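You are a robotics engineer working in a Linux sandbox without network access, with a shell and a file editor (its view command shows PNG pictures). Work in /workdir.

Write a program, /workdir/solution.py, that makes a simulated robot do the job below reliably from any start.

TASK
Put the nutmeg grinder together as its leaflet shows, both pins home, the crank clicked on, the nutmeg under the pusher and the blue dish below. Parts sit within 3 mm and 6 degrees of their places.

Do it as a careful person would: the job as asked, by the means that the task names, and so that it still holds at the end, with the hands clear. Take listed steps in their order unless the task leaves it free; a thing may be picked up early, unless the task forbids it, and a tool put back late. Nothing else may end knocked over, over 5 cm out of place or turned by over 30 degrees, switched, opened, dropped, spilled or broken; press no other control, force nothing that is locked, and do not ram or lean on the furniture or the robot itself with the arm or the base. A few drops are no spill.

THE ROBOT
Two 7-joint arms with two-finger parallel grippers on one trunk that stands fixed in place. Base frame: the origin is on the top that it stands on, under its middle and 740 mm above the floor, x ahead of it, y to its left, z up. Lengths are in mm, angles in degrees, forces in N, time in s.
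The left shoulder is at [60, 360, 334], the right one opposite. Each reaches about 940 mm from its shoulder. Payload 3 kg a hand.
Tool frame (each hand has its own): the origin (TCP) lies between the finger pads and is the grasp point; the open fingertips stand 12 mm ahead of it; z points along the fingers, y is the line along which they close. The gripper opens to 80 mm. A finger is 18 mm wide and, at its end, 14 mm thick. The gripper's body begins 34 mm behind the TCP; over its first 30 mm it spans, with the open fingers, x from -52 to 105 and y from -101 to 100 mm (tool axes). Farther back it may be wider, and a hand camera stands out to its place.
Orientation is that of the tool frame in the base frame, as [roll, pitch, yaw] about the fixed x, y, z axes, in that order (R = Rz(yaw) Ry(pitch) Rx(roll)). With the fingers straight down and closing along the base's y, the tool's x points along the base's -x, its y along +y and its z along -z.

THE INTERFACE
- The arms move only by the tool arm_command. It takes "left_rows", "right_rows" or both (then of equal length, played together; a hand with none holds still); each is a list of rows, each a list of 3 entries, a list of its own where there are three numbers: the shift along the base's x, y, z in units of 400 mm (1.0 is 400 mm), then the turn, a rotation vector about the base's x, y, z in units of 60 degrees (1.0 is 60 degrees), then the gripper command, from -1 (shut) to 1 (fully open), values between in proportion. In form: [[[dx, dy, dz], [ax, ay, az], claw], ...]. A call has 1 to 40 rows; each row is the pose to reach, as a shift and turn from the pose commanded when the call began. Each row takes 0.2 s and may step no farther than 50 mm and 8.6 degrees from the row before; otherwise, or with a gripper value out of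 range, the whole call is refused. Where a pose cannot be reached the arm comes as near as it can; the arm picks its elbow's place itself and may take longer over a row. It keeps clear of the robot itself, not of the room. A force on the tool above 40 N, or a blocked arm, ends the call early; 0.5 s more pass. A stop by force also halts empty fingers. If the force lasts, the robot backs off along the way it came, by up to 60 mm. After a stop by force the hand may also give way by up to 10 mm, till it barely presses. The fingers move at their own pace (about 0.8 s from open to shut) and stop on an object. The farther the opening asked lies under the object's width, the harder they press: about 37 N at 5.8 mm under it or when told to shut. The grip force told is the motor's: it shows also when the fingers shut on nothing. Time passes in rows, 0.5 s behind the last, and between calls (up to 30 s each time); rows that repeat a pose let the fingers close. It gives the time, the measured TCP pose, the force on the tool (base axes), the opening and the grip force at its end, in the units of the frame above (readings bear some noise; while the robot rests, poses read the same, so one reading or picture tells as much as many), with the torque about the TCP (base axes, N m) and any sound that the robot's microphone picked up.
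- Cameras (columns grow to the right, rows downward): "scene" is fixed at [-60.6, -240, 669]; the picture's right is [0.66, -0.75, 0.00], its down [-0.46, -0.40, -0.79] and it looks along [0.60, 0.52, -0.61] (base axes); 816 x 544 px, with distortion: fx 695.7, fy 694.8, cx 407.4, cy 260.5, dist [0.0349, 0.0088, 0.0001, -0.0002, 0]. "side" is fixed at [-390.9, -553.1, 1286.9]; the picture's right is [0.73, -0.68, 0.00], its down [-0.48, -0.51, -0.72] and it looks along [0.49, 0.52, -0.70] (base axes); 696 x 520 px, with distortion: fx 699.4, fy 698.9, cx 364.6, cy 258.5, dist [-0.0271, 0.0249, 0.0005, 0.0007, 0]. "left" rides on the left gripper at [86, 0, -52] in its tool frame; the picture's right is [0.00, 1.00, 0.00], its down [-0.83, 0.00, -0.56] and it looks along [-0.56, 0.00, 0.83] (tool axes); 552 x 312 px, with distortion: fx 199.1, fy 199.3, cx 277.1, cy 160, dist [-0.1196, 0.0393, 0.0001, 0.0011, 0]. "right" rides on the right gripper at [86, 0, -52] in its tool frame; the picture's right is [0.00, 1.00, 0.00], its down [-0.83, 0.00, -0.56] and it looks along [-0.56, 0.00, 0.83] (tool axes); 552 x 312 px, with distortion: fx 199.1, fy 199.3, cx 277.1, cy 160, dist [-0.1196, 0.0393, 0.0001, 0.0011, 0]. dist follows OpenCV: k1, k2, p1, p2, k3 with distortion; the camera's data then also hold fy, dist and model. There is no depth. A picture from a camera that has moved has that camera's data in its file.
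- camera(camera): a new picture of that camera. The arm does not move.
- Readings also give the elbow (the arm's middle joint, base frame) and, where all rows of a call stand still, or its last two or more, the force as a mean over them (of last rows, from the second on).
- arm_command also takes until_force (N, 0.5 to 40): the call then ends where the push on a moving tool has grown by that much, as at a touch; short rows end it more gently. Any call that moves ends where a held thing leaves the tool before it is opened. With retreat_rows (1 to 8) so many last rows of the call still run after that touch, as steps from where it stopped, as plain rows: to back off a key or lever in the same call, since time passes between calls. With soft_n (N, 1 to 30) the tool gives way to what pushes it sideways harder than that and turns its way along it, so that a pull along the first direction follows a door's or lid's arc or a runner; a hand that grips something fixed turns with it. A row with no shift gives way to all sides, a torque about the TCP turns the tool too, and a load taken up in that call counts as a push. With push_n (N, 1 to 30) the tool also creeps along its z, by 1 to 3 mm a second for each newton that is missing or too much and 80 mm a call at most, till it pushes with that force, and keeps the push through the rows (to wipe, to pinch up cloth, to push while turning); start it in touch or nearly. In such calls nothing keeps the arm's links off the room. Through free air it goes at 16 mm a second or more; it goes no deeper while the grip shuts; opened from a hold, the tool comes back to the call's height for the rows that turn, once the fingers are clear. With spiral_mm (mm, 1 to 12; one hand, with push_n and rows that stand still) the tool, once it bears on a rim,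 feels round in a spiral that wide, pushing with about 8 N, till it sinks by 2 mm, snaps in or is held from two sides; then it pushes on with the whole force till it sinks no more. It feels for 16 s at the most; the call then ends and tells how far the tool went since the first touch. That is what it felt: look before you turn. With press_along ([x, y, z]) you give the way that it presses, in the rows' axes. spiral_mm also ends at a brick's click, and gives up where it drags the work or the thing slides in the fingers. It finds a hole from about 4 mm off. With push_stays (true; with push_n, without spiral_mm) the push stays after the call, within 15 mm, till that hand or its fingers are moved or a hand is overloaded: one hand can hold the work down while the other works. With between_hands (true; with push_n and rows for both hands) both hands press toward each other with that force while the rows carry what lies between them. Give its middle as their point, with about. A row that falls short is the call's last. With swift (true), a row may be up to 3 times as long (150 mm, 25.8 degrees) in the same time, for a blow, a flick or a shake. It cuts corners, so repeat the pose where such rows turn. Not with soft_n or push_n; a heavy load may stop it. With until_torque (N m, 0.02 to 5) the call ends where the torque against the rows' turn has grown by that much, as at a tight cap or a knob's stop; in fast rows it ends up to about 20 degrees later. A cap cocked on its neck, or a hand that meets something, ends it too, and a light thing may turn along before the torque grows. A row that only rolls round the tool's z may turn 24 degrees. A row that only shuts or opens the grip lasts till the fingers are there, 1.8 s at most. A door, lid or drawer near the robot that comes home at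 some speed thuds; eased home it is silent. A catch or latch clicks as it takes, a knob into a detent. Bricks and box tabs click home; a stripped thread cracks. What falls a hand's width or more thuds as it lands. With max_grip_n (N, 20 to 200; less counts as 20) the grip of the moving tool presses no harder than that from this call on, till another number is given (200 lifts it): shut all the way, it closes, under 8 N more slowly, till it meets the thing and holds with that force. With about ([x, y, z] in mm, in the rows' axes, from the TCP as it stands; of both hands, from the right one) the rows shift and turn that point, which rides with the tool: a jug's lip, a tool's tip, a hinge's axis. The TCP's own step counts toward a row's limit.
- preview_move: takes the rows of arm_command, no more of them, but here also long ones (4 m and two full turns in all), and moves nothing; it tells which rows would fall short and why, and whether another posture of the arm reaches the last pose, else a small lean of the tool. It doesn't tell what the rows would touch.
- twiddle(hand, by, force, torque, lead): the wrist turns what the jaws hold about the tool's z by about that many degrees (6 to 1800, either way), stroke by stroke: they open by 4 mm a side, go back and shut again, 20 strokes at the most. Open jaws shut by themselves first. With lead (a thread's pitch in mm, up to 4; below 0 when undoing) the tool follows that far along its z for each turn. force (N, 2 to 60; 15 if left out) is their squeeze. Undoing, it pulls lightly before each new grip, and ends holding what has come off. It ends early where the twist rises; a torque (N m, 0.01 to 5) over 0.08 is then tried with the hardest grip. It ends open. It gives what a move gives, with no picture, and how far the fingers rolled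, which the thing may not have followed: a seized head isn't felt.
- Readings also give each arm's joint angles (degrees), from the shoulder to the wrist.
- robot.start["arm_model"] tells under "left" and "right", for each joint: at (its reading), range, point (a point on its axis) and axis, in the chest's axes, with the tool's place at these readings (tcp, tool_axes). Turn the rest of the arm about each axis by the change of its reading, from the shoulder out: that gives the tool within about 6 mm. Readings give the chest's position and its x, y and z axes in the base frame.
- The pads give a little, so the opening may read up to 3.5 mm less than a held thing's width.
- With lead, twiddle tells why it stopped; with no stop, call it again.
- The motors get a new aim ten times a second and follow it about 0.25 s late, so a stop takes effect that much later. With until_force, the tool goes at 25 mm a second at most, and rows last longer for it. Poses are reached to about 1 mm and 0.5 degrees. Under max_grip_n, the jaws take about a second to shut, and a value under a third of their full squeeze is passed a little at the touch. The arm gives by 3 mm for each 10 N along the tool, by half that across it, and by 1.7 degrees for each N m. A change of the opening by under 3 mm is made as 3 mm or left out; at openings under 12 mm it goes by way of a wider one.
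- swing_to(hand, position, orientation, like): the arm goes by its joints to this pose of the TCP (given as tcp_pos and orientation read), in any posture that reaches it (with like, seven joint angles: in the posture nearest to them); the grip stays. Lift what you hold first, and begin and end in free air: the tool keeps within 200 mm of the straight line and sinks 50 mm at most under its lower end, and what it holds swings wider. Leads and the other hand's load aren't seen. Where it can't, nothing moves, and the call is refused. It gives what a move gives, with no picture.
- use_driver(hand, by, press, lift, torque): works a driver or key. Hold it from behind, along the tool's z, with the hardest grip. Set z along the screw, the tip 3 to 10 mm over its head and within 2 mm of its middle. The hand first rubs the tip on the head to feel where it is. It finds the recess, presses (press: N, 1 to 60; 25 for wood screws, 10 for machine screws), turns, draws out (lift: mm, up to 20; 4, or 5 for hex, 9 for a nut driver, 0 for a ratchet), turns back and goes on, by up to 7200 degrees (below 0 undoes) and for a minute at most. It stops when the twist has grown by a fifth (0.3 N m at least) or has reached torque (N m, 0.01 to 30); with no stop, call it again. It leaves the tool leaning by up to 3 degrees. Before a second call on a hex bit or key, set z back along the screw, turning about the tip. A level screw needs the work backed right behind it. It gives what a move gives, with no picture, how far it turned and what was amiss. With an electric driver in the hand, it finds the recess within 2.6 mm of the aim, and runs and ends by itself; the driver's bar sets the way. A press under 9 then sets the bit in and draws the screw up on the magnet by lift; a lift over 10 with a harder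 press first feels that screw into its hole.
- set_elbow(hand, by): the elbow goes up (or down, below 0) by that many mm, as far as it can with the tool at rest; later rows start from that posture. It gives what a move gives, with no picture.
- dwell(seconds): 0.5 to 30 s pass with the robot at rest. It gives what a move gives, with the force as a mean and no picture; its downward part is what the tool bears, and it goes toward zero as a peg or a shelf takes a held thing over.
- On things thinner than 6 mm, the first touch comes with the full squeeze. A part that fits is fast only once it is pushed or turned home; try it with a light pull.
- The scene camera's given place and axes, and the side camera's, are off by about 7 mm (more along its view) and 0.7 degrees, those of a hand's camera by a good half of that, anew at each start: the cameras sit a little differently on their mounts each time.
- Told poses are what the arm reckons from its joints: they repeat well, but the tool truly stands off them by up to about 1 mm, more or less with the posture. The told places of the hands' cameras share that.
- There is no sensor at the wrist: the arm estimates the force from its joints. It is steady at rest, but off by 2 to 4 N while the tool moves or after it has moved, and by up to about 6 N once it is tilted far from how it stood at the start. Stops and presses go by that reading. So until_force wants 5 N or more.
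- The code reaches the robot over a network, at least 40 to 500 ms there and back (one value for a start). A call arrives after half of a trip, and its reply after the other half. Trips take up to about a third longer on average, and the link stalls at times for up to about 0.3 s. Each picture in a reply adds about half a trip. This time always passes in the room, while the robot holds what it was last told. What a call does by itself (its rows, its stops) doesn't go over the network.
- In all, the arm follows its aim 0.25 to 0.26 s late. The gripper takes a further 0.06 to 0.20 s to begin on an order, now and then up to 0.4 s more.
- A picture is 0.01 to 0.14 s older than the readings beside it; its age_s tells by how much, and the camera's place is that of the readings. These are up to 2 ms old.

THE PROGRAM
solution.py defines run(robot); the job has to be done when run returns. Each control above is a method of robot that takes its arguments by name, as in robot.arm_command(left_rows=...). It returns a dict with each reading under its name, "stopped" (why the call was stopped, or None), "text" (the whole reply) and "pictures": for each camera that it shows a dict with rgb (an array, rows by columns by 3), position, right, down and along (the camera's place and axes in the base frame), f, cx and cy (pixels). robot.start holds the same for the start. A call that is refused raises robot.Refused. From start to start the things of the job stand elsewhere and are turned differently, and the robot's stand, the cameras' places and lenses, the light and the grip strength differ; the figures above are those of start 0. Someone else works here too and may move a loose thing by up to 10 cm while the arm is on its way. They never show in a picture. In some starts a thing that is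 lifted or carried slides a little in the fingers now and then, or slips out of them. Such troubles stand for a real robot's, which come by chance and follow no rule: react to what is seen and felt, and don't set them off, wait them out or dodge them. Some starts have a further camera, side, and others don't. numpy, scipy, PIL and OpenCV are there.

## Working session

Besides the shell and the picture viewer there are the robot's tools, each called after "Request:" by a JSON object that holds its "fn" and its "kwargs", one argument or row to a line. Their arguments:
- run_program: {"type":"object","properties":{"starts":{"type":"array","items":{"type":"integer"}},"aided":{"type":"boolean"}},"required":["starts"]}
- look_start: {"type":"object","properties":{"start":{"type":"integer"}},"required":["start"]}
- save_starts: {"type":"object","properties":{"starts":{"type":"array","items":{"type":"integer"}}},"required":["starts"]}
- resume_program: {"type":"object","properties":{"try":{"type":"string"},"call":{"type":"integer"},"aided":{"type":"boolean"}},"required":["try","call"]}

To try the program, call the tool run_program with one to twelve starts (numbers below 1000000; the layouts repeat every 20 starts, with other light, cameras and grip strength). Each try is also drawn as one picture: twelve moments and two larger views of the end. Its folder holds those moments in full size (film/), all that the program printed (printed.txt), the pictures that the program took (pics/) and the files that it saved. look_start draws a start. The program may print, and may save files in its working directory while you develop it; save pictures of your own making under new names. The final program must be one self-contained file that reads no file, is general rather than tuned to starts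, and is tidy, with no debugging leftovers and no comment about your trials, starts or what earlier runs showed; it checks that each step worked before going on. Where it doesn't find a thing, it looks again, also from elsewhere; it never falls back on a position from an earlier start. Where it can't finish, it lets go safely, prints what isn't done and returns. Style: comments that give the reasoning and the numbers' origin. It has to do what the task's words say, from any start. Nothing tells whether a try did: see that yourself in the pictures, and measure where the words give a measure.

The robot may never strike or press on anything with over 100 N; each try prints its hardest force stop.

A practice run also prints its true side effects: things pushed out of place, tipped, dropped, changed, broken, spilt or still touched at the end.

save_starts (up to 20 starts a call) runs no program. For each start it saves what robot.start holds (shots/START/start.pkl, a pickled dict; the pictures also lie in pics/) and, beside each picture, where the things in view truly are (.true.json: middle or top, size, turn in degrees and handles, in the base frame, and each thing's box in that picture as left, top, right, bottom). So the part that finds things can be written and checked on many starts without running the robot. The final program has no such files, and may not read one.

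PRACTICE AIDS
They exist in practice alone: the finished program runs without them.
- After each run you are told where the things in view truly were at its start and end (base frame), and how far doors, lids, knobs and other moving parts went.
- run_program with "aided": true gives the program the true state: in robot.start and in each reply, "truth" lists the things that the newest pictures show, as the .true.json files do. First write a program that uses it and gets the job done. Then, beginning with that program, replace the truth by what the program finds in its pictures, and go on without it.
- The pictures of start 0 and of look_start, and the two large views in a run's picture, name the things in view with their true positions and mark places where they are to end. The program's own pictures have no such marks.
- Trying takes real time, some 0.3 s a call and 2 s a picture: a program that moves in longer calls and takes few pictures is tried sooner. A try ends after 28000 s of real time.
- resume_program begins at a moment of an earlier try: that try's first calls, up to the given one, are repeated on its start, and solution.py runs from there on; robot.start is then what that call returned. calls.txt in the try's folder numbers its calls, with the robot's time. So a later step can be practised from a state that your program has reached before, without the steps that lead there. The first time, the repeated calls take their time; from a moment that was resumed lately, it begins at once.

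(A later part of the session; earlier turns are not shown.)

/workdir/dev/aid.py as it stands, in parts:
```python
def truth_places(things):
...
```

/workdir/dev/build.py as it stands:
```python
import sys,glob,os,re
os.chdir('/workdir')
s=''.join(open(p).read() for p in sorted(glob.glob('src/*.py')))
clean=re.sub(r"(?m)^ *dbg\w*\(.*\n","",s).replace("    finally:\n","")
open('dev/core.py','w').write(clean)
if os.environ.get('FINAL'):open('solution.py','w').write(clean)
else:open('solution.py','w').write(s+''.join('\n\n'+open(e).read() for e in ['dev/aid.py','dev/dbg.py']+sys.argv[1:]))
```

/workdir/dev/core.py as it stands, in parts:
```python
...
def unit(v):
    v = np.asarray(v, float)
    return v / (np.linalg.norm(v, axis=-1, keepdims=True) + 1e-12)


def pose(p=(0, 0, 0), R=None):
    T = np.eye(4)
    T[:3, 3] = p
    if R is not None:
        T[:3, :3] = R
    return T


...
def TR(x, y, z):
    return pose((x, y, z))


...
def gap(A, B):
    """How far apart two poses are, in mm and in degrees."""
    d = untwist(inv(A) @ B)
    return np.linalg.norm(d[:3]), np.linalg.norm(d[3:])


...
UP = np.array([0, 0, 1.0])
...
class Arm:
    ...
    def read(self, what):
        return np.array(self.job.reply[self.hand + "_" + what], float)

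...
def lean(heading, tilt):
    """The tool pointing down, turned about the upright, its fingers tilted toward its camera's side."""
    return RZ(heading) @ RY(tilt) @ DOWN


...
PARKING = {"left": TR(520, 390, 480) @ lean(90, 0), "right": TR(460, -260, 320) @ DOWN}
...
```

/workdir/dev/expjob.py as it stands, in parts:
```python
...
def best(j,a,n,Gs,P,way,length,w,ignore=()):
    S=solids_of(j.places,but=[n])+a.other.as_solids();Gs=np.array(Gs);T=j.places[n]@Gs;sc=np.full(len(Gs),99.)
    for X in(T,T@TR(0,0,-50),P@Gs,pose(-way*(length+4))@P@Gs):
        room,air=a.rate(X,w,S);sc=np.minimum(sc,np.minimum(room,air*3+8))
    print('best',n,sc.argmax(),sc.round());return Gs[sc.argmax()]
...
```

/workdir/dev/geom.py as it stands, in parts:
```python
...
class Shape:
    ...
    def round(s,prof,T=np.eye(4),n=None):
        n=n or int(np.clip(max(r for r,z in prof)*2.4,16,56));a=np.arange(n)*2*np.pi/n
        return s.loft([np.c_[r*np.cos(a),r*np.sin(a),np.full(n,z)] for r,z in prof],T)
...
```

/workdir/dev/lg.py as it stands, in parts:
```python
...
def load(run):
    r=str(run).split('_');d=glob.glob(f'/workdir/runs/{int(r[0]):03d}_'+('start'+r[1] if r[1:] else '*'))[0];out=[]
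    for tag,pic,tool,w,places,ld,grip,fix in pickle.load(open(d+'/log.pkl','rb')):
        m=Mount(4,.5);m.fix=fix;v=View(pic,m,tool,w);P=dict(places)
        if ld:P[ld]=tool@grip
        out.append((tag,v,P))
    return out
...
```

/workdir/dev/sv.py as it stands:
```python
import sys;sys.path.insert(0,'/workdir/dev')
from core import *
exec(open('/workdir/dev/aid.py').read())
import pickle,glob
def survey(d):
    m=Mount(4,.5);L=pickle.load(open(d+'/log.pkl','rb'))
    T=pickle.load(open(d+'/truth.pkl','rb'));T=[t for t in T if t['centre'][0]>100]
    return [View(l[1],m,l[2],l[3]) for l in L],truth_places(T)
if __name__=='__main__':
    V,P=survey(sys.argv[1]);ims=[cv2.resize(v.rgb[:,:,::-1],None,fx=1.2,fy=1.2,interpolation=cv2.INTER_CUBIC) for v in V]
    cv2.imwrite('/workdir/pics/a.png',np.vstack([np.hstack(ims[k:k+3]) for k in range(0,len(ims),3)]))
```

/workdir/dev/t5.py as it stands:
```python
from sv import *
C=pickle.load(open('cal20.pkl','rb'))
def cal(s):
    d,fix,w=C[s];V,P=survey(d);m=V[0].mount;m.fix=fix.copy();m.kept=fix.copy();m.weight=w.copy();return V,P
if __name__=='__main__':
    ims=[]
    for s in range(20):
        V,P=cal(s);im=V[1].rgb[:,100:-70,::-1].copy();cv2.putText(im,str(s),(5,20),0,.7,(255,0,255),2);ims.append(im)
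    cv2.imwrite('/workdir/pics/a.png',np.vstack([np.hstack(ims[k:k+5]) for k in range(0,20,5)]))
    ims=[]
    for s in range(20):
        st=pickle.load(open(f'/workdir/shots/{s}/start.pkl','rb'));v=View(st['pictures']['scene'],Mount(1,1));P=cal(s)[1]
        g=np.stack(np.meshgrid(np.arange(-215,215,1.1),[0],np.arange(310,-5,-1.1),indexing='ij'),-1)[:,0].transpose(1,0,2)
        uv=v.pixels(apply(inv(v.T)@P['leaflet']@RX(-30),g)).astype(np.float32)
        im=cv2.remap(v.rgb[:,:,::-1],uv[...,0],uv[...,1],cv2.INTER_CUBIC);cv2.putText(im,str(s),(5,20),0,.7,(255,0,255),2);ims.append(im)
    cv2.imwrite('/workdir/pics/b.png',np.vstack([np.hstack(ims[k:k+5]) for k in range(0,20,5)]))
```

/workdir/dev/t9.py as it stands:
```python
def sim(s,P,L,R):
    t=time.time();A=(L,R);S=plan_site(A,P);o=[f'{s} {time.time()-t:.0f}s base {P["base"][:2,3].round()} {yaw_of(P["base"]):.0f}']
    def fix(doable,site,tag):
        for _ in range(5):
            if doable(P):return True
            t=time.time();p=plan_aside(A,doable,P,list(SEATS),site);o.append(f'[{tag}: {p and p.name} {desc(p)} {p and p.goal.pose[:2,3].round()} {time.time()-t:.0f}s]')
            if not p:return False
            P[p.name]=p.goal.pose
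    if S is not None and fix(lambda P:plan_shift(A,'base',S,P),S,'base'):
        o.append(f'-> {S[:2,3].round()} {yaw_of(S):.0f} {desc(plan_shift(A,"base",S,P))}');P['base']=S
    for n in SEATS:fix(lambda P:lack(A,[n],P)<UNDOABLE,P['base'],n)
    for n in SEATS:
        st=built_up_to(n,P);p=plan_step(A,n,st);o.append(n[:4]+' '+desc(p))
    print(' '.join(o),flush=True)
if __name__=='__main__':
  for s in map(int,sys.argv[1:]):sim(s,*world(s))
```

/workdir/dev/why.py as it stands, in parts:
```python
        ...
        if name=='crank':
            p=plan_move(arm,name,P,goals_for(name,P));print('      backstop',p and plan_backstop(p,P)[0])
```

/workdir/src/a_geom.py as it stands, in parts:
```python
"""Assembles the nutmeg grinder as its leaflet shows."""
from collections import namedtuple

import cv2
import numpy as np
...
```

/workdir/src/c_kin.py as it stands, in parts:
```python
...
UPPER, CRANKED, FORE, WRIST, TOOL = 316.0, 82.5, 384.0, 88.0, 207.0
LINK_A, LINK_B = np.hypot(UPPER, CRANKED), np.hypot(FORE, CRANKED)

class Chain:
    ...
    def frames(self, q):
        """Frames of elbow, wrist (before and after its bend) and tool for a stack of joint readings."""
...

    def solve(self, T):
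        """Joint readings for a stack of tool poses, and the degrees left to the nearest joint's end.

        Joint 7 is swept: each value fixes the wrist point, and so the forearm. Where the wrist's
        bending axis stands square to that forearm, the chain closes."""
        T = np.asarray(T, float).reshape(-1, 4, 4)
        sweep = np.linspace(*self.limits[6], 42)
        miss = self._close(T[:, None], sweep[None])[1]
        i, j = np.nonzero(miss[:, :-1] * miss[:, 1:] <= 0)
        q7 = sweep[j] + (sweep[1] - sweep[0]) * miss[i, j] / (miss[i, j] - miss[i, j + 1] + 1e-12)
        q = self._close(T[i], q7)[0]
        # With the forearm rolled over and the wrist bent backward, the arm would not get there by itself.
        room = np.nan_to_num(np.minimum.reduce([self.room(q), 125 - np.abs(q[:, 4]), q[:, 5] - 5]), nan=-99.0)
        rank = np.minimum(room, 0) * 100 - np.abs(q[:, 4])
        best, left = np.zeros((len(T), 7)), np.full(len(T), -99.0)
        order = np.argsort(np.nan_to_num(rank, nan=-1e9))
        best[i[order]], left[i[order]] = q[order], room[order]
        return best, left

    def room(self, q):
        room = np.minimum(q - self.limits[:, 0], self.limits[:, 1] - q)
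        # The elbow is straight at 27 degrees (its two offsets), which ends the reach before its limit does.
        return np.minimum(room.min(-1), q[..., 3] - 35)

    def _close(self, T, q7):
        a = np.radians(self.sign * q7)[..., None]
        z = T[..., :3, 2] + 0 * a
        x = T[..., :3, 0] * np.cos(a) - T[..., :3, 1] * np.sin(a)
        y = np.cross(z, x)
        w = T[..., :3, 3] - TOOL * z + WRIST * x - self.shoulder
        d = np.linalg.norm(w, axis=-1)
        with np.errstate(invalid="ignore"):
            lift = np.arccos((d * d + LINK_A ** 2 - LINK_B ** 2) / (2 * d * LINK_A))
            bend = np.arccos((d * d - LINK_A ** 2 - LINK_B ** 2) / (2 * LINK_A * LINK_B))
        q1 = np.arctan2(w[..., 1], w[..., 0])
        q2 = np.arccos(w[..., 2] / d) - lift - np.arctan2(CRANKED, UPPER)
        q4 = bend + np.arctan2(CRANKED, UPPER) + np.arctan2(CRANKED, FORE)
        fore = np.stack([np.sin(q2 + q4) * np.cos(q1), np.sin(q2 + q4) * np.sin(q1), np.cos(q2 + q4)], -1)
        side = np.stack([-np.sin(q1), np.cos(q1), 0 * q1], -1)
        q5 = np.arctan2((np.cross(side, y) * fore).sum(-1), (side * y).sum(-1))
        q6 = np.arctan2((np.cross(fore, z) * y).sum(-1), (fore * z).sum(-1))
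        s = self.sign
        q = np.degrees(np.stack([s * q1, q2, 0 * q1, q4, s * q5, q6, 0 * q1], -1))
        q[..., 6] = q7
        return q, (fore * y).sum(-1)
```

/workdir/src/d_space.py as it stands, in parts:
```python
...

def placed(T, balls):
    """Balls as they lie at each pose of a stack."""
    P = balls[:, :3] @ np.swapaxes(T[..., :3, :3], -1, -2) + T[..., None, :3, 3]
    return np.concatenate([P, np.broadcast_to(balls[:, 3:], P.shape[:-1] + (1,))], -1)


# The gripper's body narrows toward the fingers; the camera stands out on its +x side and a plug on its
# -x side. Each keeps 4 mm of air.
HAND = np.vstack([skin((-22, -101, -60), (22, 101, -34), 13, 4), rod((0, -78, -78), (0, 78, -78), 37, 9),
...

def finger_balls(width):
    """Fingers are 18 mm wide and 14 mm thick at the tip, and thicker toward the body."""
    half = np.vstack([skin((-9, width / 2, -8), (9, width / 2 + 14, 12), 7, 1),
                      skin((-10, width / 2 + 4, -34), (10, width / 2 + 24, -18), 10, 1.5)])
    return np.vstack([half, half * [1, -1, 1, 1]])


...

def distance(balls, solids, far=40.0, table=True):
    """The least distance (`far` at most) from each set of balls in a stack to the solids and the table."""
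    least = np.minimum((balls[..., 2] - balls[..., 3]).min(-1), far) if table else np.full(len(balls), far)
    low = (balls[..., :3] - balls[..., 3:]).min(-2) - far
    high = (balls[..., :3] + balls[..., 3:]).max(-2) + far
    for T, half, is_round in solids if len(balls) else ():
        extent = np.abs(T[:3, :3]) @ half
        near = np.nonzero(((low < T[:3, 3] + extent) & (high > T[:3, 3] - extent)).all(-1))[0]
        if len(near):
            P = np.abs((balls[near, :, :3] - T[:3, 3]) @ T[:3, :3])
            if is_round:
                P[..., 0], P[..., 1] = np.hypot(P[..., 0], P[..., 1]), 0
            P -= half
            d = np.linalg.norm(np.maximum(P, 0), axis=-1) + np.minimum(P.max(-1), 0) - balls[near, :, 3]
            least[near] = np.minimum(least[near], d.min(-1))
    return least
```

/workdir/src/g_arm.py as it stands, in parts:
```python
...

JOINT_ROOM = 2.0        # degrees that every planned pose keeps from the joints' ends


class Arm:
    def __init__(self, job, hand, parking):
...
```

```bash
cd /workdir/dev; cat > h.tmp <<'E'
from t5 import *
import time,types
def world(s):
    P=truth_places([t for t in pickle.load(open(C[s][0]+'/truth.pkl','rb')) if t['centre'][0]>100]);P['housing']=P['housing']@TR(2,0,0)
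    st=pickle.load(open(f'/workdir/shots/{s}/start.pkl','rb'));job=types.SimpleNamespace(robot=types.SimpleNamespace(start=st),reply=st,places=P)
    L,R=Arm(job,'left',PARKING['left']),Arm(job,'right',PARKING['right']);L.other,R.other=R,L
    return P,L,R
def desc(p):
    if not p:return 'NONE'
    T=p.goal.pose@p.grasp;t=np.degrees(np.arccos(-T[2,2].clip(-1,1)))
    return "R"*(p.arm.hand=="right")+f"{p.margin:.0f}/t{t:.0f}"+(f"/s{p.goal.short}" if p.goal.cost and p.goal.short else'')
E
cat h.tmp t9.py > t9.new; mv t9.new t9.py; rm h.tmp; export OMP_NUM_THREADS=1 OPENBLAS_NUM_THREADS=1; (timeout 550 python3 t9.py 0 1 2 3 4 5 6 7 8 9 > o1.txt &  timeout 550 python3 t9.py 10 11 12 13 14 15 16 17 18 19 > o2.txt; wait); cat o1.txt o2.txt
```

```text
0 93s base [438. 352.] 0 [base: column 5/t25 [545. 408.] 6s] -> [418. 332.] -15 8/t15 colu 8/t10 pin1 6/t50 hous 8/t40 pin2 6/t55/s8 drum 8/t35 cran R8/t21 chut 8/t10 nutm R1/t15 push 3/t10 dish 1/t30
1 75s base [433. 438.] -90 [base: housing 7/t50 [250. 386.] 17s] -> [413. 438.] -2 2/t10 colu 3/t45 pin1 1/t55/s16 hous 2/t45 pin2 6/t55/s8 drum 8/t35 cran R6/t60 chut 8/t10 nutm 4/t10 push 8/t5 dish 1/t30
2 18s base [365. 346.] 139 -> [385. 326.] 0 6/t20 colu 8/t60 pin1 6/t50 hous 7/t55 pin2 6/t55/s8 drum 8/t35 cran R4/t40 chut 8/t15 nutm R8/t0 push 8/t15 dish 1/t30
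3 30s base [380. 453.] 88 -> [420. 493.] 4 8/t20 colu 7/t40 pin1 6/t50 hous 2/t45 pin2 6/t55/s8 drum 8/t35 cran R6/t60 chut 8/t5 nutm 8/t0 push 8/t5 dish 1/t30
4 3s base [396. 313.] -4 colu 8/t40 pin1 6/t50 hous R8/t25 pin2 6/t55/s8 drum 8/t35 cran R4/t23 chut 8/t15 nutm R8/t0 push 8/t10 dish 1/t30
5 4s base [465. 355.] 2 colu R1/t25 pin1 4/t40 hous 8/t30 pin2 6/t55/s8 drum 8/t35 cran R8/t21 chut 8/t45 nutm 4/t10 push 8/t5 dish 1/t30
6 135s base [380. 332.] 173 -> [420. 312.] 13 8/t15 colu 8/t55 pin1 5/t45 hous R8/t35 pin2 6/t55/s8 drum 8/t35 cran R7/t27 chut 0/t20 nutm R7/t5 push 8/t5 dish 1/t30
7 21s base [425. 376.] -10 [pin1: chute 4/t15 [465. 264.] 5s] colu 8/t40 pin1 3/t40 hous 8/t55 pin2 6/t55/s8 drum 8/t35 cran R8/t20 chut 8/t5 nutm 2/t15 push 8/t5 dish 1/t30
10 4s base [446. 387.] -10 [housing: housing 8/t55 [644. 270.] 4s] colu 8/t30 pin1 6/t50 hous 8/t10 pin2 6/t55/s8 drum 6/t10/s24 cran R7/t43 chut 8/t5 nutm 8/t0 push 8/t5 dish 1/t30
11 4s base [369. 245.] -25 colu 8/t40 pin1 4/t40 hous 4/t45 pin2 6/t55/s8 drum 8/t35 cran R8/t20 chut 8/t15 nutm R8/t0 push 8/t10 dish 1/t30
12 4s base [445. 381.] -1 colu 8/t10 pin1 2/t35 hous 4/t40 pin2 2/t55 drum 8/t35 cran R8/t21 chut 8/t5 nutm 8/t0 push 8/t5 dish 1/t30
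13 172s base [368. 352.] -175 -> [388. 352.] 2 6/t20 [housing: None NONE None 1s] colu 8/t50 pin1 6/t50 hous NONE pin2 6/t55/s8 drum 8/t35 cran R6/t60 chut 8/t15 nutm R8/t0 push 8/t15 dish 1/t30
14 69s base [474. 355.] -151 -> [454. 355.] -1 8/t15 colu 8/t45 pin1 3/t40 hous 8/t45 pin2 6/t55/s8 drum 8/t35 cran R8/t23 chut 8/t5 nutm 1/t15 push 8/t5 dish 1/t30
15 16s base [445. 350.] 2 -> [405. 350.] 0 8/t20 colu 5/t30 pin1 3/t40 hous R8/t25 pin2 6/t55/s8 drum 6/t10/s24 cran R6/t21 chut 8/t50 nutm R4/t10 push 8/t10 dish 1/t30
16 4s base [393. 338.] 158 [base: housing 3/t40 [534. 414.] 5s] -> [393. 338.] 0 6/t20 colu 8/t20 pin1 6/t50 hous 8/t15 pin2 6/t55/s8 drum 8/t35 cran R6/t40 chut 8/t15 nutm R7/t5 push 8/t10 dish 1/t30
17 4s base [435. 277.] -177 -> [435. 277.] 1 8/t15 colu R8/t10 pin1 5/t45 hous R8/t10 pin2 4/t55 drum 8/t35 cran R8/t12 chut 8/t5 nutm 8/t0 push 8/t5 dish 1/t30
18 81s base [346. 347.] 81 -> [346. 347.] 15 R8/t5 [housing: None NONE None 1s] colu 8/t45 pin1 6/t50 hous NONE pin2 6/t55/s8 drum 8/t35 cran R6/t60 chut 8/t25 nutm 2/t15 push 8/t25 dish 1/t30
19 92s base [466. 372.] 171 -> [466. 412.] 0 8/t15 [housing: housing 6/t50 [611. 240.] 5s] colu 8/t45 pin1 4/t40 hous 8/t10 pin2 6/t55/s8 drum 8/t35 cran R8/t40 chut 8/t5 nutm 8/t0 push 8/t5 dish 1/t30
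```

```bash
cd /workdir/dev; export OMP_NUM_THREADS=1 OPENBLAS_NUM_THREADS=1; sed -i "s/p=plan_move(arm,name,P,goals_for(name,P));print('      backstop',p and plan_backstop(p,P)\[0\])/print('      pushes',len(plan_pushes(arm.other,'drum',P,0)))/" why.py; (python3 why.py 8:crank:420,473,0 13:housing:388,352,2 18:housing:346,347,15 > o1.txt & python3 -m cProfile -o prof.out t9.py 2 >o2.txt; wait); cat o1.txt; python3 -c "
import pstats;pstats.Stats('prof.out').sort_stats('cumtime').print_stats(24)" | tail -26 | cut -c1-130
```

```text
8:crank:420,473,0 base [445. 473.] -7 leaflet [421. 577.]
  left crank [248. 309.] pick: [(53, 36, '-3 q4'), (49, 30, '-7 q4'), (44, 24, '-9 q4')]
      put: [(3, 168, '8 L-leaflet'), (2, 168, '8 L-leaflet'), (11, 162, '6 q4')]
      both: [(49, 30, '-7 q4', '-5 H-housing'), (44, 24, '-9 q4', '-3 H-housing'), (45, 24, '-9 q4', '-3 H-housing')]
      pushes 0
  right crank [248. 309.] pick: [(44, 24, '-7 L-other'), (45, 24, '-13 H-ped'), (37, 18, '-20 L-other')]
      put: [(14, 180, '9 L-other'), (15, 180, '9 L-other'), (21, 6, '6 H-housing')]
      both: [(44, 24, '-7 L-other', '-12 H-housing'), (45, 24, '-13 H-ped', '-3 H-housing'), (37, 18, '-20 L-other', '-1 H-housing')]
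      pushes 172
13:housing:388,352,2 base [368. 352.] -175 leaflet [444. 480.]
  left housing [221. 412.] pick: [(74, 35, '-1 q4'), (41, 35, '-1 q4'), (49, 40, '-2 H-leaflet')]
      put: [(85, 65, '40 H-base'), (77, 60, '38 q4'), (69, 55, '35 q4')]
      both: [(74, 35, '-1 q4', '3 q4'), (41, 35, '-1 q4', '3 q4'), (49, 40, '-2 H-leaflet', '4 q4')]
  right housing [221. 412.] pick: [(85, 65, '-18 H-ped'), (105, 65, '-18 H-ped'), (77, 60, '-19 H-ped')]
      put: [(32, 10, '40 qx'), (24, 5, '34 qx'), (1, 10, '32 qx')]
      both: [(38, 15, '-41 L-other', '-2 L-other'), (26, 5, '-44 L-other', '4 q7'), (8, 5, '-44 L-other', '14 qx')]
18:housing:346,347,15 base [346. 347.] 81 leaflet [438. 484.]
  left housing [161. 520.] pick: [(47, 40, '-7 q4'), (76, 40, '-7 q4'), (68, 35, '-9 q4')]
      put: [(85, 65, '32 q4'), (105, 65, '32 q4'), (77, 60, '29 q4')]
      both: [(9, 15, '-12 q4', '-12 q4'), (2, 10, '-15 q4', '-12 q4'), (8, 5, '-18 q4', '-11 q4')]
  right housing [161. 520.] pick: [(51, 40, '-87 L-other'), (80, 40, '-87 L-other'), (59, 45, '-94 H-ped')]
      put: [(24, 5, '40 H-base'), (32, 10, '37 qx'), (12, 0, '36 L-other')]
      both: [(51, 40, '-87 L-other', '17 qx'), (80, 40, '-87 L-other', '17 qx'), (59, 45, '-94 H-ped', '18 qx')]
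    381/1    0.004    0.000   35.235   35.235 {built-in method builtins.exec}
        1    0.000    0.000   35.235   35.235 t9.py:1(<module>)
        1    0.000    0.000   34.408   34.408 t9.py:12(sim)
      111    0.018    0.000   33.712    0.304 /workdir/dev/core.py:1217(plan_step)
     1990    0.319    0.000   31.636    0.016 /workdir/dev/core.py:1102(margins)
       23    0.002    0.000   29.281    1.273 /workdir/dev/core.py:1261(lack)
      488    0.106    0.000   27.611    0.057 /workdir/dev/core.py:1129(plan_move)
        1    0.001    0.001   26.994   26.994 /workdir/dev/core.py:1279(plan_site)
    15121    0.102    0.000   23.321    0.002 /workdir/dev/core.py:928(hand_clearance)
    37421    9.232    0.000   18.937    0.001 /workdir/dev/core.py:371(distance)
     5896    0.024    0.000   16.433    0.003 /workdir/dev/core.py:935(clearance)
  1321200    8.258    0.000    8.258    0.000 {method 'reduce' of 'numpy.ufunc' objects}
    15121    0.122    0.000    5.799    0.000 /workdir/dev/core.py:354(finger_balls)
    30329    0.555    0.000    5.509    0.000 /workdir/dev/core.py:322(skin)
      102    0.079    0.001    5.069    0.050 /workdir/dev/core.py:1176(plan_pushes)
    99412    0.048    0.000    4.364    0.000 {method 'max' of 'numpy.ndarray' objects}
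     5926    0.274    0.000    4.264    0.001 /workdir/dev/core.py:270(solve)
    11852    1.224    0.000    3.536    0.000 /workdir/dev/core.py:294(_close)
       11    0.000    0.000    2.938    0.267 t9.py:14(fix)
       10    0.000    0.000    2.899    0.290 t9.py:22(<lambda>)
6345/5268    0.005    0.000    2.640    0.001 {built-in method builtins.max}
      547    0.002    0.000    2.640    0.005 /workdir/dev/core.py:1190(best_of)
     2520    0.004    0.000    2.630    0.001 /workdir/dev/core.py:1231(<genexpr>)
```

```bash
cd /workdir; python3 - <<'E'
p='src/d_space.py';s=open(p).read()
old=s[s.index('def placed('):s.index('# The gripper\'s body narrows')]
s=s.replace(old,'''def placed(T, balls):
    """Balls as they lie at each pose of a stack."""
    out = np.empty(T.shape[:-2] + balls.T.shape, np.float32)
    out[..., :3, :], out[..., 3, :] = T[..., :3, :3] @ balls.T[:3] + T[..., :3, 3:], balls.T[3]
    return np.swapaxes(out, -1, -2)


''')
s=s.replace('def finger_balls(width):','@lru_cache(maxsize=200)\ndef finger_balls(width):')
old=s[s.index('def distance('):]
s=s.replace(old,'''def distance(balls, solids, far=40.0, table=True):
    """The least distance (`far` at most) from each set of balls in a stack to the solids and the table."""
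    balls = np.ascontiguousarray(np.swapaxes(balls, 1, 2))
    P, radius = balls[:, :3], balls[:, 3:]
    low, high = (P - radius).min(2), (P + radius).max(2)
    least = np.minimum(low[:, 2], far) if table else np.full(len(balls), float(far))
    if solids:
        T, half = (np.array([solid[k] for solid in solids], np.float32) for k in (0, 1))
        extent = (np.abs(T[:, :3, :3]) @ half[..., None])[..., 0] + far
        near = ((low[:, None] < T[:, :3, 3] + extent) & (high[:, None] > T[:, :3, 3] - extent)).all(2)
        for k in np.nonzero(near.any(0))[0]:
            i = near[:, k]
            x, y, z = np.abs(T[k, :3, :3].T @ (P[i] - T[k, :3, 3:])).swapaxes(0, 1)
            if solids[k][2]:
                x, y = np.sqrt(x * x + y * y), 0 * y
            x, y, z = x - half[k, 0], y - half[k, 1], z - half[k, 2]
            inside = np.minimum(np.maximum(np.maximum(x, y), z), 0)
            outside = np.sqrt(np.maximum(x, 0) ** 2 + np.maximum(y, 0) ** 2 + np.maximum(z, 0) ** 2)
            least[i] = np.minimum(least[i], (outside + inside - radius[i, 0]).min(1))
    return least.astype(float)
''')
open(p,'w').write(s)
p='src/a_geom.py';s=open(p).read()
s=s.replace("from collections import namedtuple\n","from collections import namedtuple\nfrom functools import lru_cache\n")
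open(p,'w').write(s)
E
python3 dev/build.py; cd dev;  export OMP_NUM_THREADS=1 OPENBLAS_NUM_THREADS=1; python3 -m cProfile -o prof.out t9.py 2; python3 -c "
import pstats;pstats.Stats('prof.out').sort_stats('cumtime').print_stats(24)" | tail -22 | cut -c1-130; python3 -c "
from t9 import *
P,L,R=world(0);print(L.chain.limits.T,R.chain.limits.T)"
```

```text
2 11s base [365. 346.] 139 -> [385. 326.] 0 6/t20 colu 8/t60 pin1 6/t50 hous 7/t55 pin2 6/t55/s8 drum 8/t35 cran R4/t40 chut 8/t15 nutm R8/t0 push 8/t15 dish 1/t30
     1990    0.308    0.000   13.066    0.007 /workdir/dev/core.py:1109(margins)
       23    0.002    0.000   12.495    0.543 /workdir/dev/core.py:1268(lack)
      488    0.114    0.000   12.288    0.025 /workdir/dev/core.py:1136(plan_move)
        1    0.001    0.001   11.495   11.495 /workdir/dev/core.py:1286(plan_site)
     5896    0.026    0.000    5.074    0.001 /workdir/dev/core.py:942(clearance)
    37421    3.342    0.000    5.017    0.000 /workdir/dev/core.py:374(distance)
    15121    0.103    0.000    4.968    0.000 /workdir/dev/core.py:935(hand_clearance)
     5926    0.300    0.000    4.624    0.001 /workdir/dev/core.py:271(solve)
    11852    1.303    0.000    3.816    0.000 /workdir/dev/core.py:295(_close)
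      102    0.082    0.001    1.853    0.018 /workdir/dev/core.py:1183(plan_pushes)
    13028    0.283    0.000    1.286    0.000 /workdir/dev/core.py:260(frames)
   149983    0.902    0.000    1.264    0.000 /workdir/dev/core.py:37(turn)
       11    0.000    0.000    1.218    0.111 t9.py:14(fix)
       10    0.000    0.000    1.203    0.120 t9.py:22(<lambda>)
     6514    0.072    0.000    0.995    0.000 /workdir/dev/core.py:911(links)
6345/5268    0.005    0.000    0.988    0.000 {built-in method builtins.max}
      547    0.001    0.000    0.987    0.002 /workdir/dev/core.py:1197(best_of)
     2520    0.003    0.000    0.978    0.000 /workdir/dev/core.py:1238(<genexpr>)


[[-164.  -99. -164.    6. -164.  -33. -209.]
 [ 164.   99.  164.  174.  164.  179.  119.]] [[-164.  -99. -164.    6. -164.  -33. -209.]
 [ 164.   99.  164.  174.  164.  179.  119.]]
```

```bash
cd /workdir; python3 - <<'E'
p='src/c_kin.py';s=open(p).read()
s=s.replace('''    def solve(self, T):
        """Joint readings for a stack of tool poses, and the degrees left to the nearest joint's end.
''','''    def solve(self, T, swivel=False):
        """Joint readings for a stack of tool poses, and the degrees left to the nearest joint's end.
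''')
s=s.replace('''        best[i[order]], left[i[order]] = q[order], room[order]
        return best, left
''','''        best[i[order]], left[i[order]] = q[order], room[order]
        # Close to its own foot the elbow can't fold enough. Swivelled toward the other arm, it need not.
        k = np.nonzero(swivel & (left < 2 * JOINT_ROOM) & (left > -30) & (best[:, 3] > 150))[0]
        if len(k):
            turns = np.arange(-120, 121, 3)
            q = self._swivelled(T[k, None], best[k, 6:] + turns)
            room = np.nan_to_num(np.minimum.reduce([self.room(q), 125 - np.abs(q[..., 4]), q[..., 5] - 5]), nan=-99.0)
            aside = (self.frames(q)[0] - self.frames(best[k, None])[0])[..., 1, 3] * np.sign(self.shoulder[1])
            good = (room > 3 * JOINT_ROOM) & (aside < 0)
            i = np.nonzero(good.any(1))[0]
            j = np.where(good, np.abs(turns), 999).argmin(1)[i]
            best[k[i]], left[k[i]] = q[i, j], room[i, j]
        return best, left
''')
s=s.replace('''    def _close(self, T, q7):
        a = np.radians(self.sign * q7)[..., None]
        z = T[..., :3, 2] + 0 * a
        x = T[..., :3, 0] * np.cos(a) - T[..., :3, 1] * np.sin(a)
        y = np.cross(z, x)
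        w = T[..., :3, 3] - TOOL * z + WRIST * x - self.shoulder
''','''    def _wrist(self, T, q7):
        """The wrist's axes, and its point as seen from the shoulder."""
        a = np.radians(self.sign * q7)[..., None]
        z = T[..., :3, 2] + 0 * a
        x = T[..., :3, 0] * np.cos(a) - T[..., :3, 1] * np.sin(a)
        y = T[..., :3, 1] * np.cos(a) + T[..., :3, 0] * np.sin(a)
        return x, y, z, T[..., :3, 3] - TOOL * z + WRIST * x - self.shoulder

    def _close(self, T, q7):
        x, y, z, w = self._wrist(T, q7)
''')
s+='''
    def _swivelled(self, T, q7):
        """Joint readings with joint 3 free. The wrist's distance from the shoulder fixes the elbow's bend, and
        the forearm stands square to the wrist's bending axis."""
        def dot(u, v):
            return (u * v).sum(-1, keepdims=True)

        x, y, z, w = self._wrist(T, q7)
        with np.errstate(invalid="ignore"):
            q4 = (np.arccos((dot(w, w) - LINK_A ** 2 - LINK_B ** 2) / (2 * LINK_A * LINK_B))
                  + np.arctan2(CRANKED, UPPER) + np.arctan2(CRANKED, FORE))
            across = CRANKED * np.cos(q4) - UPPER * np.sin(q4) - CRANKED     # w in the forearm's frame
            along = CRANKED * np.sin(q4) + UPPER * np.cos(q4) + FORE
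            q6 = np.arccos(along / np.hypot(dot(w, x), dot(w, z))) - np.arctan2(dot(w, x), dot(w, z))
        fore_z = z * np.cos(q6) - x * np.sin(q6)
        fore_x = (w - along * fore_z) / across
        fore_y = np.cross(fore_z, fore_x)
        q5 = np.arctan2(dot(np.cross(fore_y, y), fore_z), dot(fore_y, y))
        upper = fore_z * np.cos(q4) - fore_x * np.sin(q4)
        # The upper arm may count as leaning forward or back; the way with less roll in joint 3 is taken.
        forward = np.where(dot(np.cross(UP, upper), fore_y) < 0, -1, 1)
        side = unit(np.cross(UP, upper)) * forward
        q1, q2 = np.arctan2(-side[..., :1], side[..., 1:2]), forward * np.arccos(np.clip(upper[..., 2:], -1, 1))
        q3 = np.arctan2(dot(np.cross(side, fore_y), upper), dot(side, fore_y))
        s = self.sign
        return np.concatenate([np.degrees(np.concatenate([s * q1, q2, s * q3, q4, s * q5, q6], -1)), q7[..., None]], -1)
'''
s=s.replace('''LINK_A, LINK_B = np''','''JOINT_ROOM = 2.0        # degrees that every planned pose keeps from the joints' ends
LINK_A, LINK_B = np''')
open(p,'w').write(s)
p='src/g_arm.py';s=open(p).read()
s=s.replace('''JOINT_ROOM = 2.0        # degrees that every planned pose keeps from the joints' ends


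''','')
open(p,'w').write(s)
E
python3 dev/build.py; cd dev; cat > t25.py <<'E'
from t9 import *
P,L,R=world(18)
np.set_printoptions(suppress=True,linewidth=150)
for p,h,t in (((161,520,86),-39,0),((161,520,86),-39,20),((161,520,86),141,20),((221,412,86),0,-20),((221,412,86),0,20),((234,364,18),0,-20),((234,364,18),0,0),((260,364,18),0,0),((300,364,18),0,0)):
    T=TR(*p)@lean(h,t);q0,r0=L.chain.solve(T);q,r=L.chain.solve(T,True);e,f,w,tt=L.chain.frames(q[0])
    print(p,h,t,q0[0].round(),r0.round(),q[0].round(),r.round(),'el',e[:3,3].round(),'wr',w[:3,3].round(),np.round(gap(tt,T),2))
E
python3 t25.py
```

```text
(161, 520, 86) -39 0 [-58. -23.   0. 193.  -0.  10. -97.] [-19.] [-58. -23.   0. 193.  -0.  10. -97.] [-19.] el [ 36. 322. 657.] wr [114. 446. 293.] [0.01 0.  ]
(161, 520, 86) -39 20 [-58. -20.   0. 187. -63.  22. -37.] [-13.] [-58. -20.   0. 187. -63.  22. -37.] [-13.] el [ 42. 332. 659.] wr [131. 476. 305.] [0.16 0.04]
(161, 520, 86) 141 20 [-60. -20.   0. 186.  51.  26.  32.] [-12.] [-60. -20.   0. 186.  51.  26.  32.] [-12.] el [ 46. 335. 659.] wr [131. 484. 306.] [0.09 0.02]
(221, 412, 86) 0 -20 [  -8.  -15.    0.  181.  154.    6. -161.] [-29.] [  -8.  -15.    0.  181.  154.    6. -161.] [-29.] el [ 55. 359. 661.] wr [228. 384. 309.] [0. 0.]
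(221, 412, 86) 0 20 [-15. -19.   0. 184.  -9.  35.  -7.] [-10.] [-15. -19.   0. 184.  -9.  35.  -7.] [-10.] el [ 37. 354. 660.] wr [210. 401. 310.] [0.06 0.02]
(234, 364, 18) 0 -20 [  -1.   10.    0.  175.  179.   24. -180.] [-54.] [  -1.   10.    0.  175.  179.   24. -180.] [-54.] el [194. 363. 632.] wr [246. 364. 243.] [0. 0.]
(234, 364, 18) 0 0 [ -1.  19.   0. 187.   0. -26.  -1.] [-31.] [ -1.  19.   0. 187.   0. -26.  -1.] [-31.] el [240. 364. 606.] wr [146. 362. 225.] [0.02 0.01]
(260, 364, 18) 0 0 [  15.   18.   -0.  162.  140.   -0. -124.] [-15.] [  15.   18.   -0.  162.  140.   -0. -124.] [-15.] el [230. 313. 609.] wr [309. 291. 225.] [0.09 0.03]
(300, 364, 18) 0 0 [ -21.   18.    0.  162. -112.   -0.   91.] [-5.] [ -21.   18.    0.  162. -112.   -0.   91.] [-5.] el [224. 423. 609.] wr [302. 452. 225.] [0.09 0.02]
```

```bash
cd /workdir/dev; cat > t25.py <<'E'
from t9 import *
P,L,R=world(18)
np.set_printoptions(suppress=True,linewidth=150)
for p,h,t in (((161,520,86),-39,20),((221,412,86),20,-30),((234,364,18),0,-25)):
    T=TR(*p)@lean(h,t);q0,r0=L.chain.solve(T);print(p,h,t,q0.round())
    for q7 in range(-200,120,15):
        q=L.chain._swivelled(T[None,None],np.array([[float(q7)]]))[0,0]
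        if np.isnan(q).any():continue
        e,f,w,tt=L.chain.frames(q);print('   ',q.round(),'el',e[:3,3].round(),'wr',w[:3,3].round(),np.round(gap(tt,T),2))
E
python3 t25.py
```

```text
(161, 520, 86) -39 20 [[-58. -20.   0. 187. -63.  22. -37.]]
    [   6.   12.  -25.  165.  141.  -19. -200.] el [202. 381. 627.] wr [295. 450. 252.] [0. 0.]
    [ -19.   10.    2.  167.  128.  -22. -185.] el [190. 402. 631.] wr [285. 430. 251.] [0. 0.]
    [ -63.   13.   46.  171.  114.  -28. -170.] el [170. 445. 629.] wr [270. 412. 251.] [0. 0.]
    [ 118.  101.  -51.  186.  109.   98. -110.] el [-23.  64. 222.] wr [186. 393. 270.] [0. 0.]
    [141. 115. -19. 189. 135. 124. -95.] el [-121.  179.  131.] wr [166. 403. 278.] [0. 0.]
    [153. 115.   6. 191. 163. 132. -80.] el [-170.  254.  127.] wr [150. 417. 286.] [0. 0.]
    [ 160.  112.   31.  191. -168.  133.  -65.] el [-204.  310.  148.] wr [139. 435. 293.] [0. 0.]
    [ 169.  107.   54.  190. -140.  126.  -50.] el [-236.  369.  196.] wr [132. 457. 300.] [0. 0.]
    [ 179.   88.   78.  187. -114.  106.  -35.] el [-258.  435.  329.] wr [132. 479. 305.] [0. 0.]
    [-136.  -48.   87.  171. -111.  -30.   25.] el [285. 258. 548.] wr [181. 552. 308.] [0. 0.]
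    [-137.  -38.   89.  168. -126.  -23.   40.] el [258. 290. 584.] wr [202. 559. 304.] [0. 0.]
    [  41.   33.  -87.  165. -139.  -19.   55.] el [245. 309. 598.] wr [225. 561. 298.] [0. 0.]
    [  39.   29.  -82.  163. -151.  -18.   70.] el [238. 322. 605.] wr [246. 558. 291.] [0. 0.]
    [  36.   26.  -75.  161. -162.  -17.   85.] el [232. 333. 610.] wr [266. 548. 283.] [0. 0.]
    [  33.   23.  -68.  161. -173.  -17.  100.] el [227. 342. 614.] wr [282. 534. 275.] [0. 0.]
    [ 30.  20. -61. 161. 175. -16. 115.] el [223. 350. 617.] wr [293. 515. 268.] [0. 0.]
(221, 412, 86) 20 -30 [[159.  42.  -0. 192. 176.  24.   4.]]
    [ -10.  -22.  -23.  187. -174.   15. -200.] el [  6. 383. 655.] wr [181. 429. 307.] [0. 0.]
    [ -17.  -21.   -4.  186. -176.   15. -185.] el [ 21. 355. 658.] wr [192. 410. 309.] [0. 0.]
    [ -24.  -21.   14.  186. -179.   15. -170.] el [ 30. 325. 657.] wr [199. 388. 309.] [0. 0.]
    [ -30.  -22.   32.  186.  178.   15. -155.] el [ 33. 293. 653.] wr [201. 365. 305.] [0. 0.]
    [ -35.  -24.   49.  186.  176.   15. -140.] el [ 29. 263. 644.] wr [198. 343. 299.] [0. 0.]
    [ -38.  -27.   64.  187.  173.   16. -125.] el [ 19. 235. 633.] wr [189. 324. 291.] [0. 0.]
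    [ -39.  -29.   78.  187.  171.   16. -110.] el [  2. 210. 618.] wr [177. 308. 280.] [0. 0.]
    [141.  32. -89. 188. 170.  17. -95.] el [-20. 191. 602.] wr [160. 296. 269.] [0. 0.]
    [143.  35. -77. 189. 168.  18. -80.] el [-48. 178. 583.] wr [141. 291. 258.] [0. 0.]
    [146.  37. -64. 189. 168.  20. -65.] el [-79. 175. 564.] wr [121. 291. 247.] [0. 0.]
    [149.  39. -52. 190. 169.  21. -50.] el [-111.  180.  547.] wr [101. 296. 237.] [0. 0.]
    [152.  41. -38. 191. 170.  22. -35.] el [-143.  196.  531.] wr [ 82. 308. 229.] [0. 0.]
    [156.  42. -24. 191. 172.  23. -20.] el [-170.  221.  520.] wr [ 67. 324. 224.] [0. 0.]
    [160.  42. -10. 192. 175.  24.  -5.] el [-191.  254.  514.] wr [ 55. 343. 221.] [0. 0.]
    [164.  42.   6. 192. 179.  24.  10.] el [-204.  291.  514.] wr [ 48. 365. 222.] [0. 0.]
    [ 167.   41.   21.  192. -178.   24.   25.] el [-207.  330.  520.] wr [ 46. 388. 225.] [0. 0.]
    [ 170.   40.   37.  192. -174.   24.   40.] el [-200.  367.  532.] wr [ 50. 410. 232.] [0. 0.]
    [ 174.   39.   52.  191. -172.   23.   55.] el [-184.  399.  548.] wr [ 58. 429. 240.] [0. 0.]
    [ 177.   37.   66.  191. -170.   22.   70.] el [-161.  423.  566.] wr [ 71. 445. 250.] [0. 0.]
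    [ 179.   34.   80.  190. -168.   21.   85.] el [-132.  438.  586.] wr [ 88. 457. 261.] [0. 0.]
    [   0.  -32.  -86.  189. -168.   19.  100.] el [-101.  443.  606.] wr [107. 463. 273.] [0. 0.]
    [   0.  -29.  -72.  188. -169.   18.  115.] el [-69. 439. 623.] wr [127. 463. 284.] [0. 0.]
(234, 364, 18) 0 -25 [[  -2.    9.    0.  178.  179.   32. -180.]]
    [ -57.   13.   41.  178. -179.   32. -200.] el [177. 441. 628.] wr [221. 394. 241.] [0. 0.]
    [ -18.    9.   13.  178.  179.   32. -185.] el [188. 382. 633.] wr [226. 372. 243.] [0. 0.]
    [  33.   10.  -27.  178.  177.   32. -170.] el [187. 322. 632.] wr [225. 349. 242.] [0. 0.]
    [  64.   15.  -47.  178.  175.   33. -155.] el [174. 263. 624.] wr [219. 327. 239.] [0. 0.]
    [  82.   22.  -53.  179.  174.   34. -140.] el [148. 208. 609.] wr [208. 307. 234.] [0. 0.]
    [  95.   29.  -54.  179.  172.   35. -125.] el [110. 161. 588.] wr [192. 292. 227.] [0. 0.]
    [ 105.   36.  -51.  180.  172.   36. -110.] el [ 62. 125. 561.] wr [174. 281. 218.] [0. 0.]
    [115.  42. -47. 180. 171.  38. -95.] el [  7. 104. 530.] wr [153. 276. 209.] [0. 0.]
    [125.  49. -42. 181. 172.  40. -80.] el [-54. 100. 496.] wr [133. 277. 199.] [0. 0.]
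    [135.  55. -36. 181. 173.  41. -65.] el [-114.  115.  462.] wr [113. 284. 190.] [0. 0.]
    [145.  60. -28. 182. 174.  43. -50.] el [-170.  149.  431.] wr [ 95. 297. 182.] [0. 0.]
    [155.  63. -20. 182. 176.  44. -35.] el [-216.  200.  406.] wr [ 81. 314. 175.] [0. 0.]
    [166.  66. -11. 182. 178.  44. -20.] el [-248.  265.  388.] wr [ 72. 334. 171.] [0. 0.]
    [ 176.   67.   -2.  182. -179.   44.   -5.] el [-263.  337.  381.] wr [ 67. 356. 169.] [0. 0.]
    [-173.   67.    8.  182. -177.   44.   10.] el [-259.  411.  384.] wr [ 68. 379. 169.] [0. 0.]
    [-162.   65.   17.  182. -175.   43.   25.] el [-237.  480.  398.] wr [ 74. 401. 172.] [0. 0.]
    [-152.   61.   25.  181. -173.   42.   40.] el [-200.  539.  420.] wr [ 85. 421. 177.] [0. 0.]
    [-142.   57.   33.  181. -172.   40.   55.] el [-151.  582.  448.] wr [101. 436. 184.] [0. 0.]
    [-132.   52.   39.  180. -171.   39.   70.] el [-94. 608. 480.] wr [119. 447. 193.] [0. 0.]
    [-123.   46.   45.  180. -171.   37.   85.] el [-35. 616. 514.] wr [140. 452. 202.] [0. 0.]
    [-113.   39.   49.  179. -172.   35.  100.] el [ 22. 606. 545.] wr [160. 451. 212.] [0. 0.]
    [-103.   32.   52.  179. -173.   34.  115.] el [ 75. 581. 574.] wr [180. 444. 221.] [0. 0.]
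```

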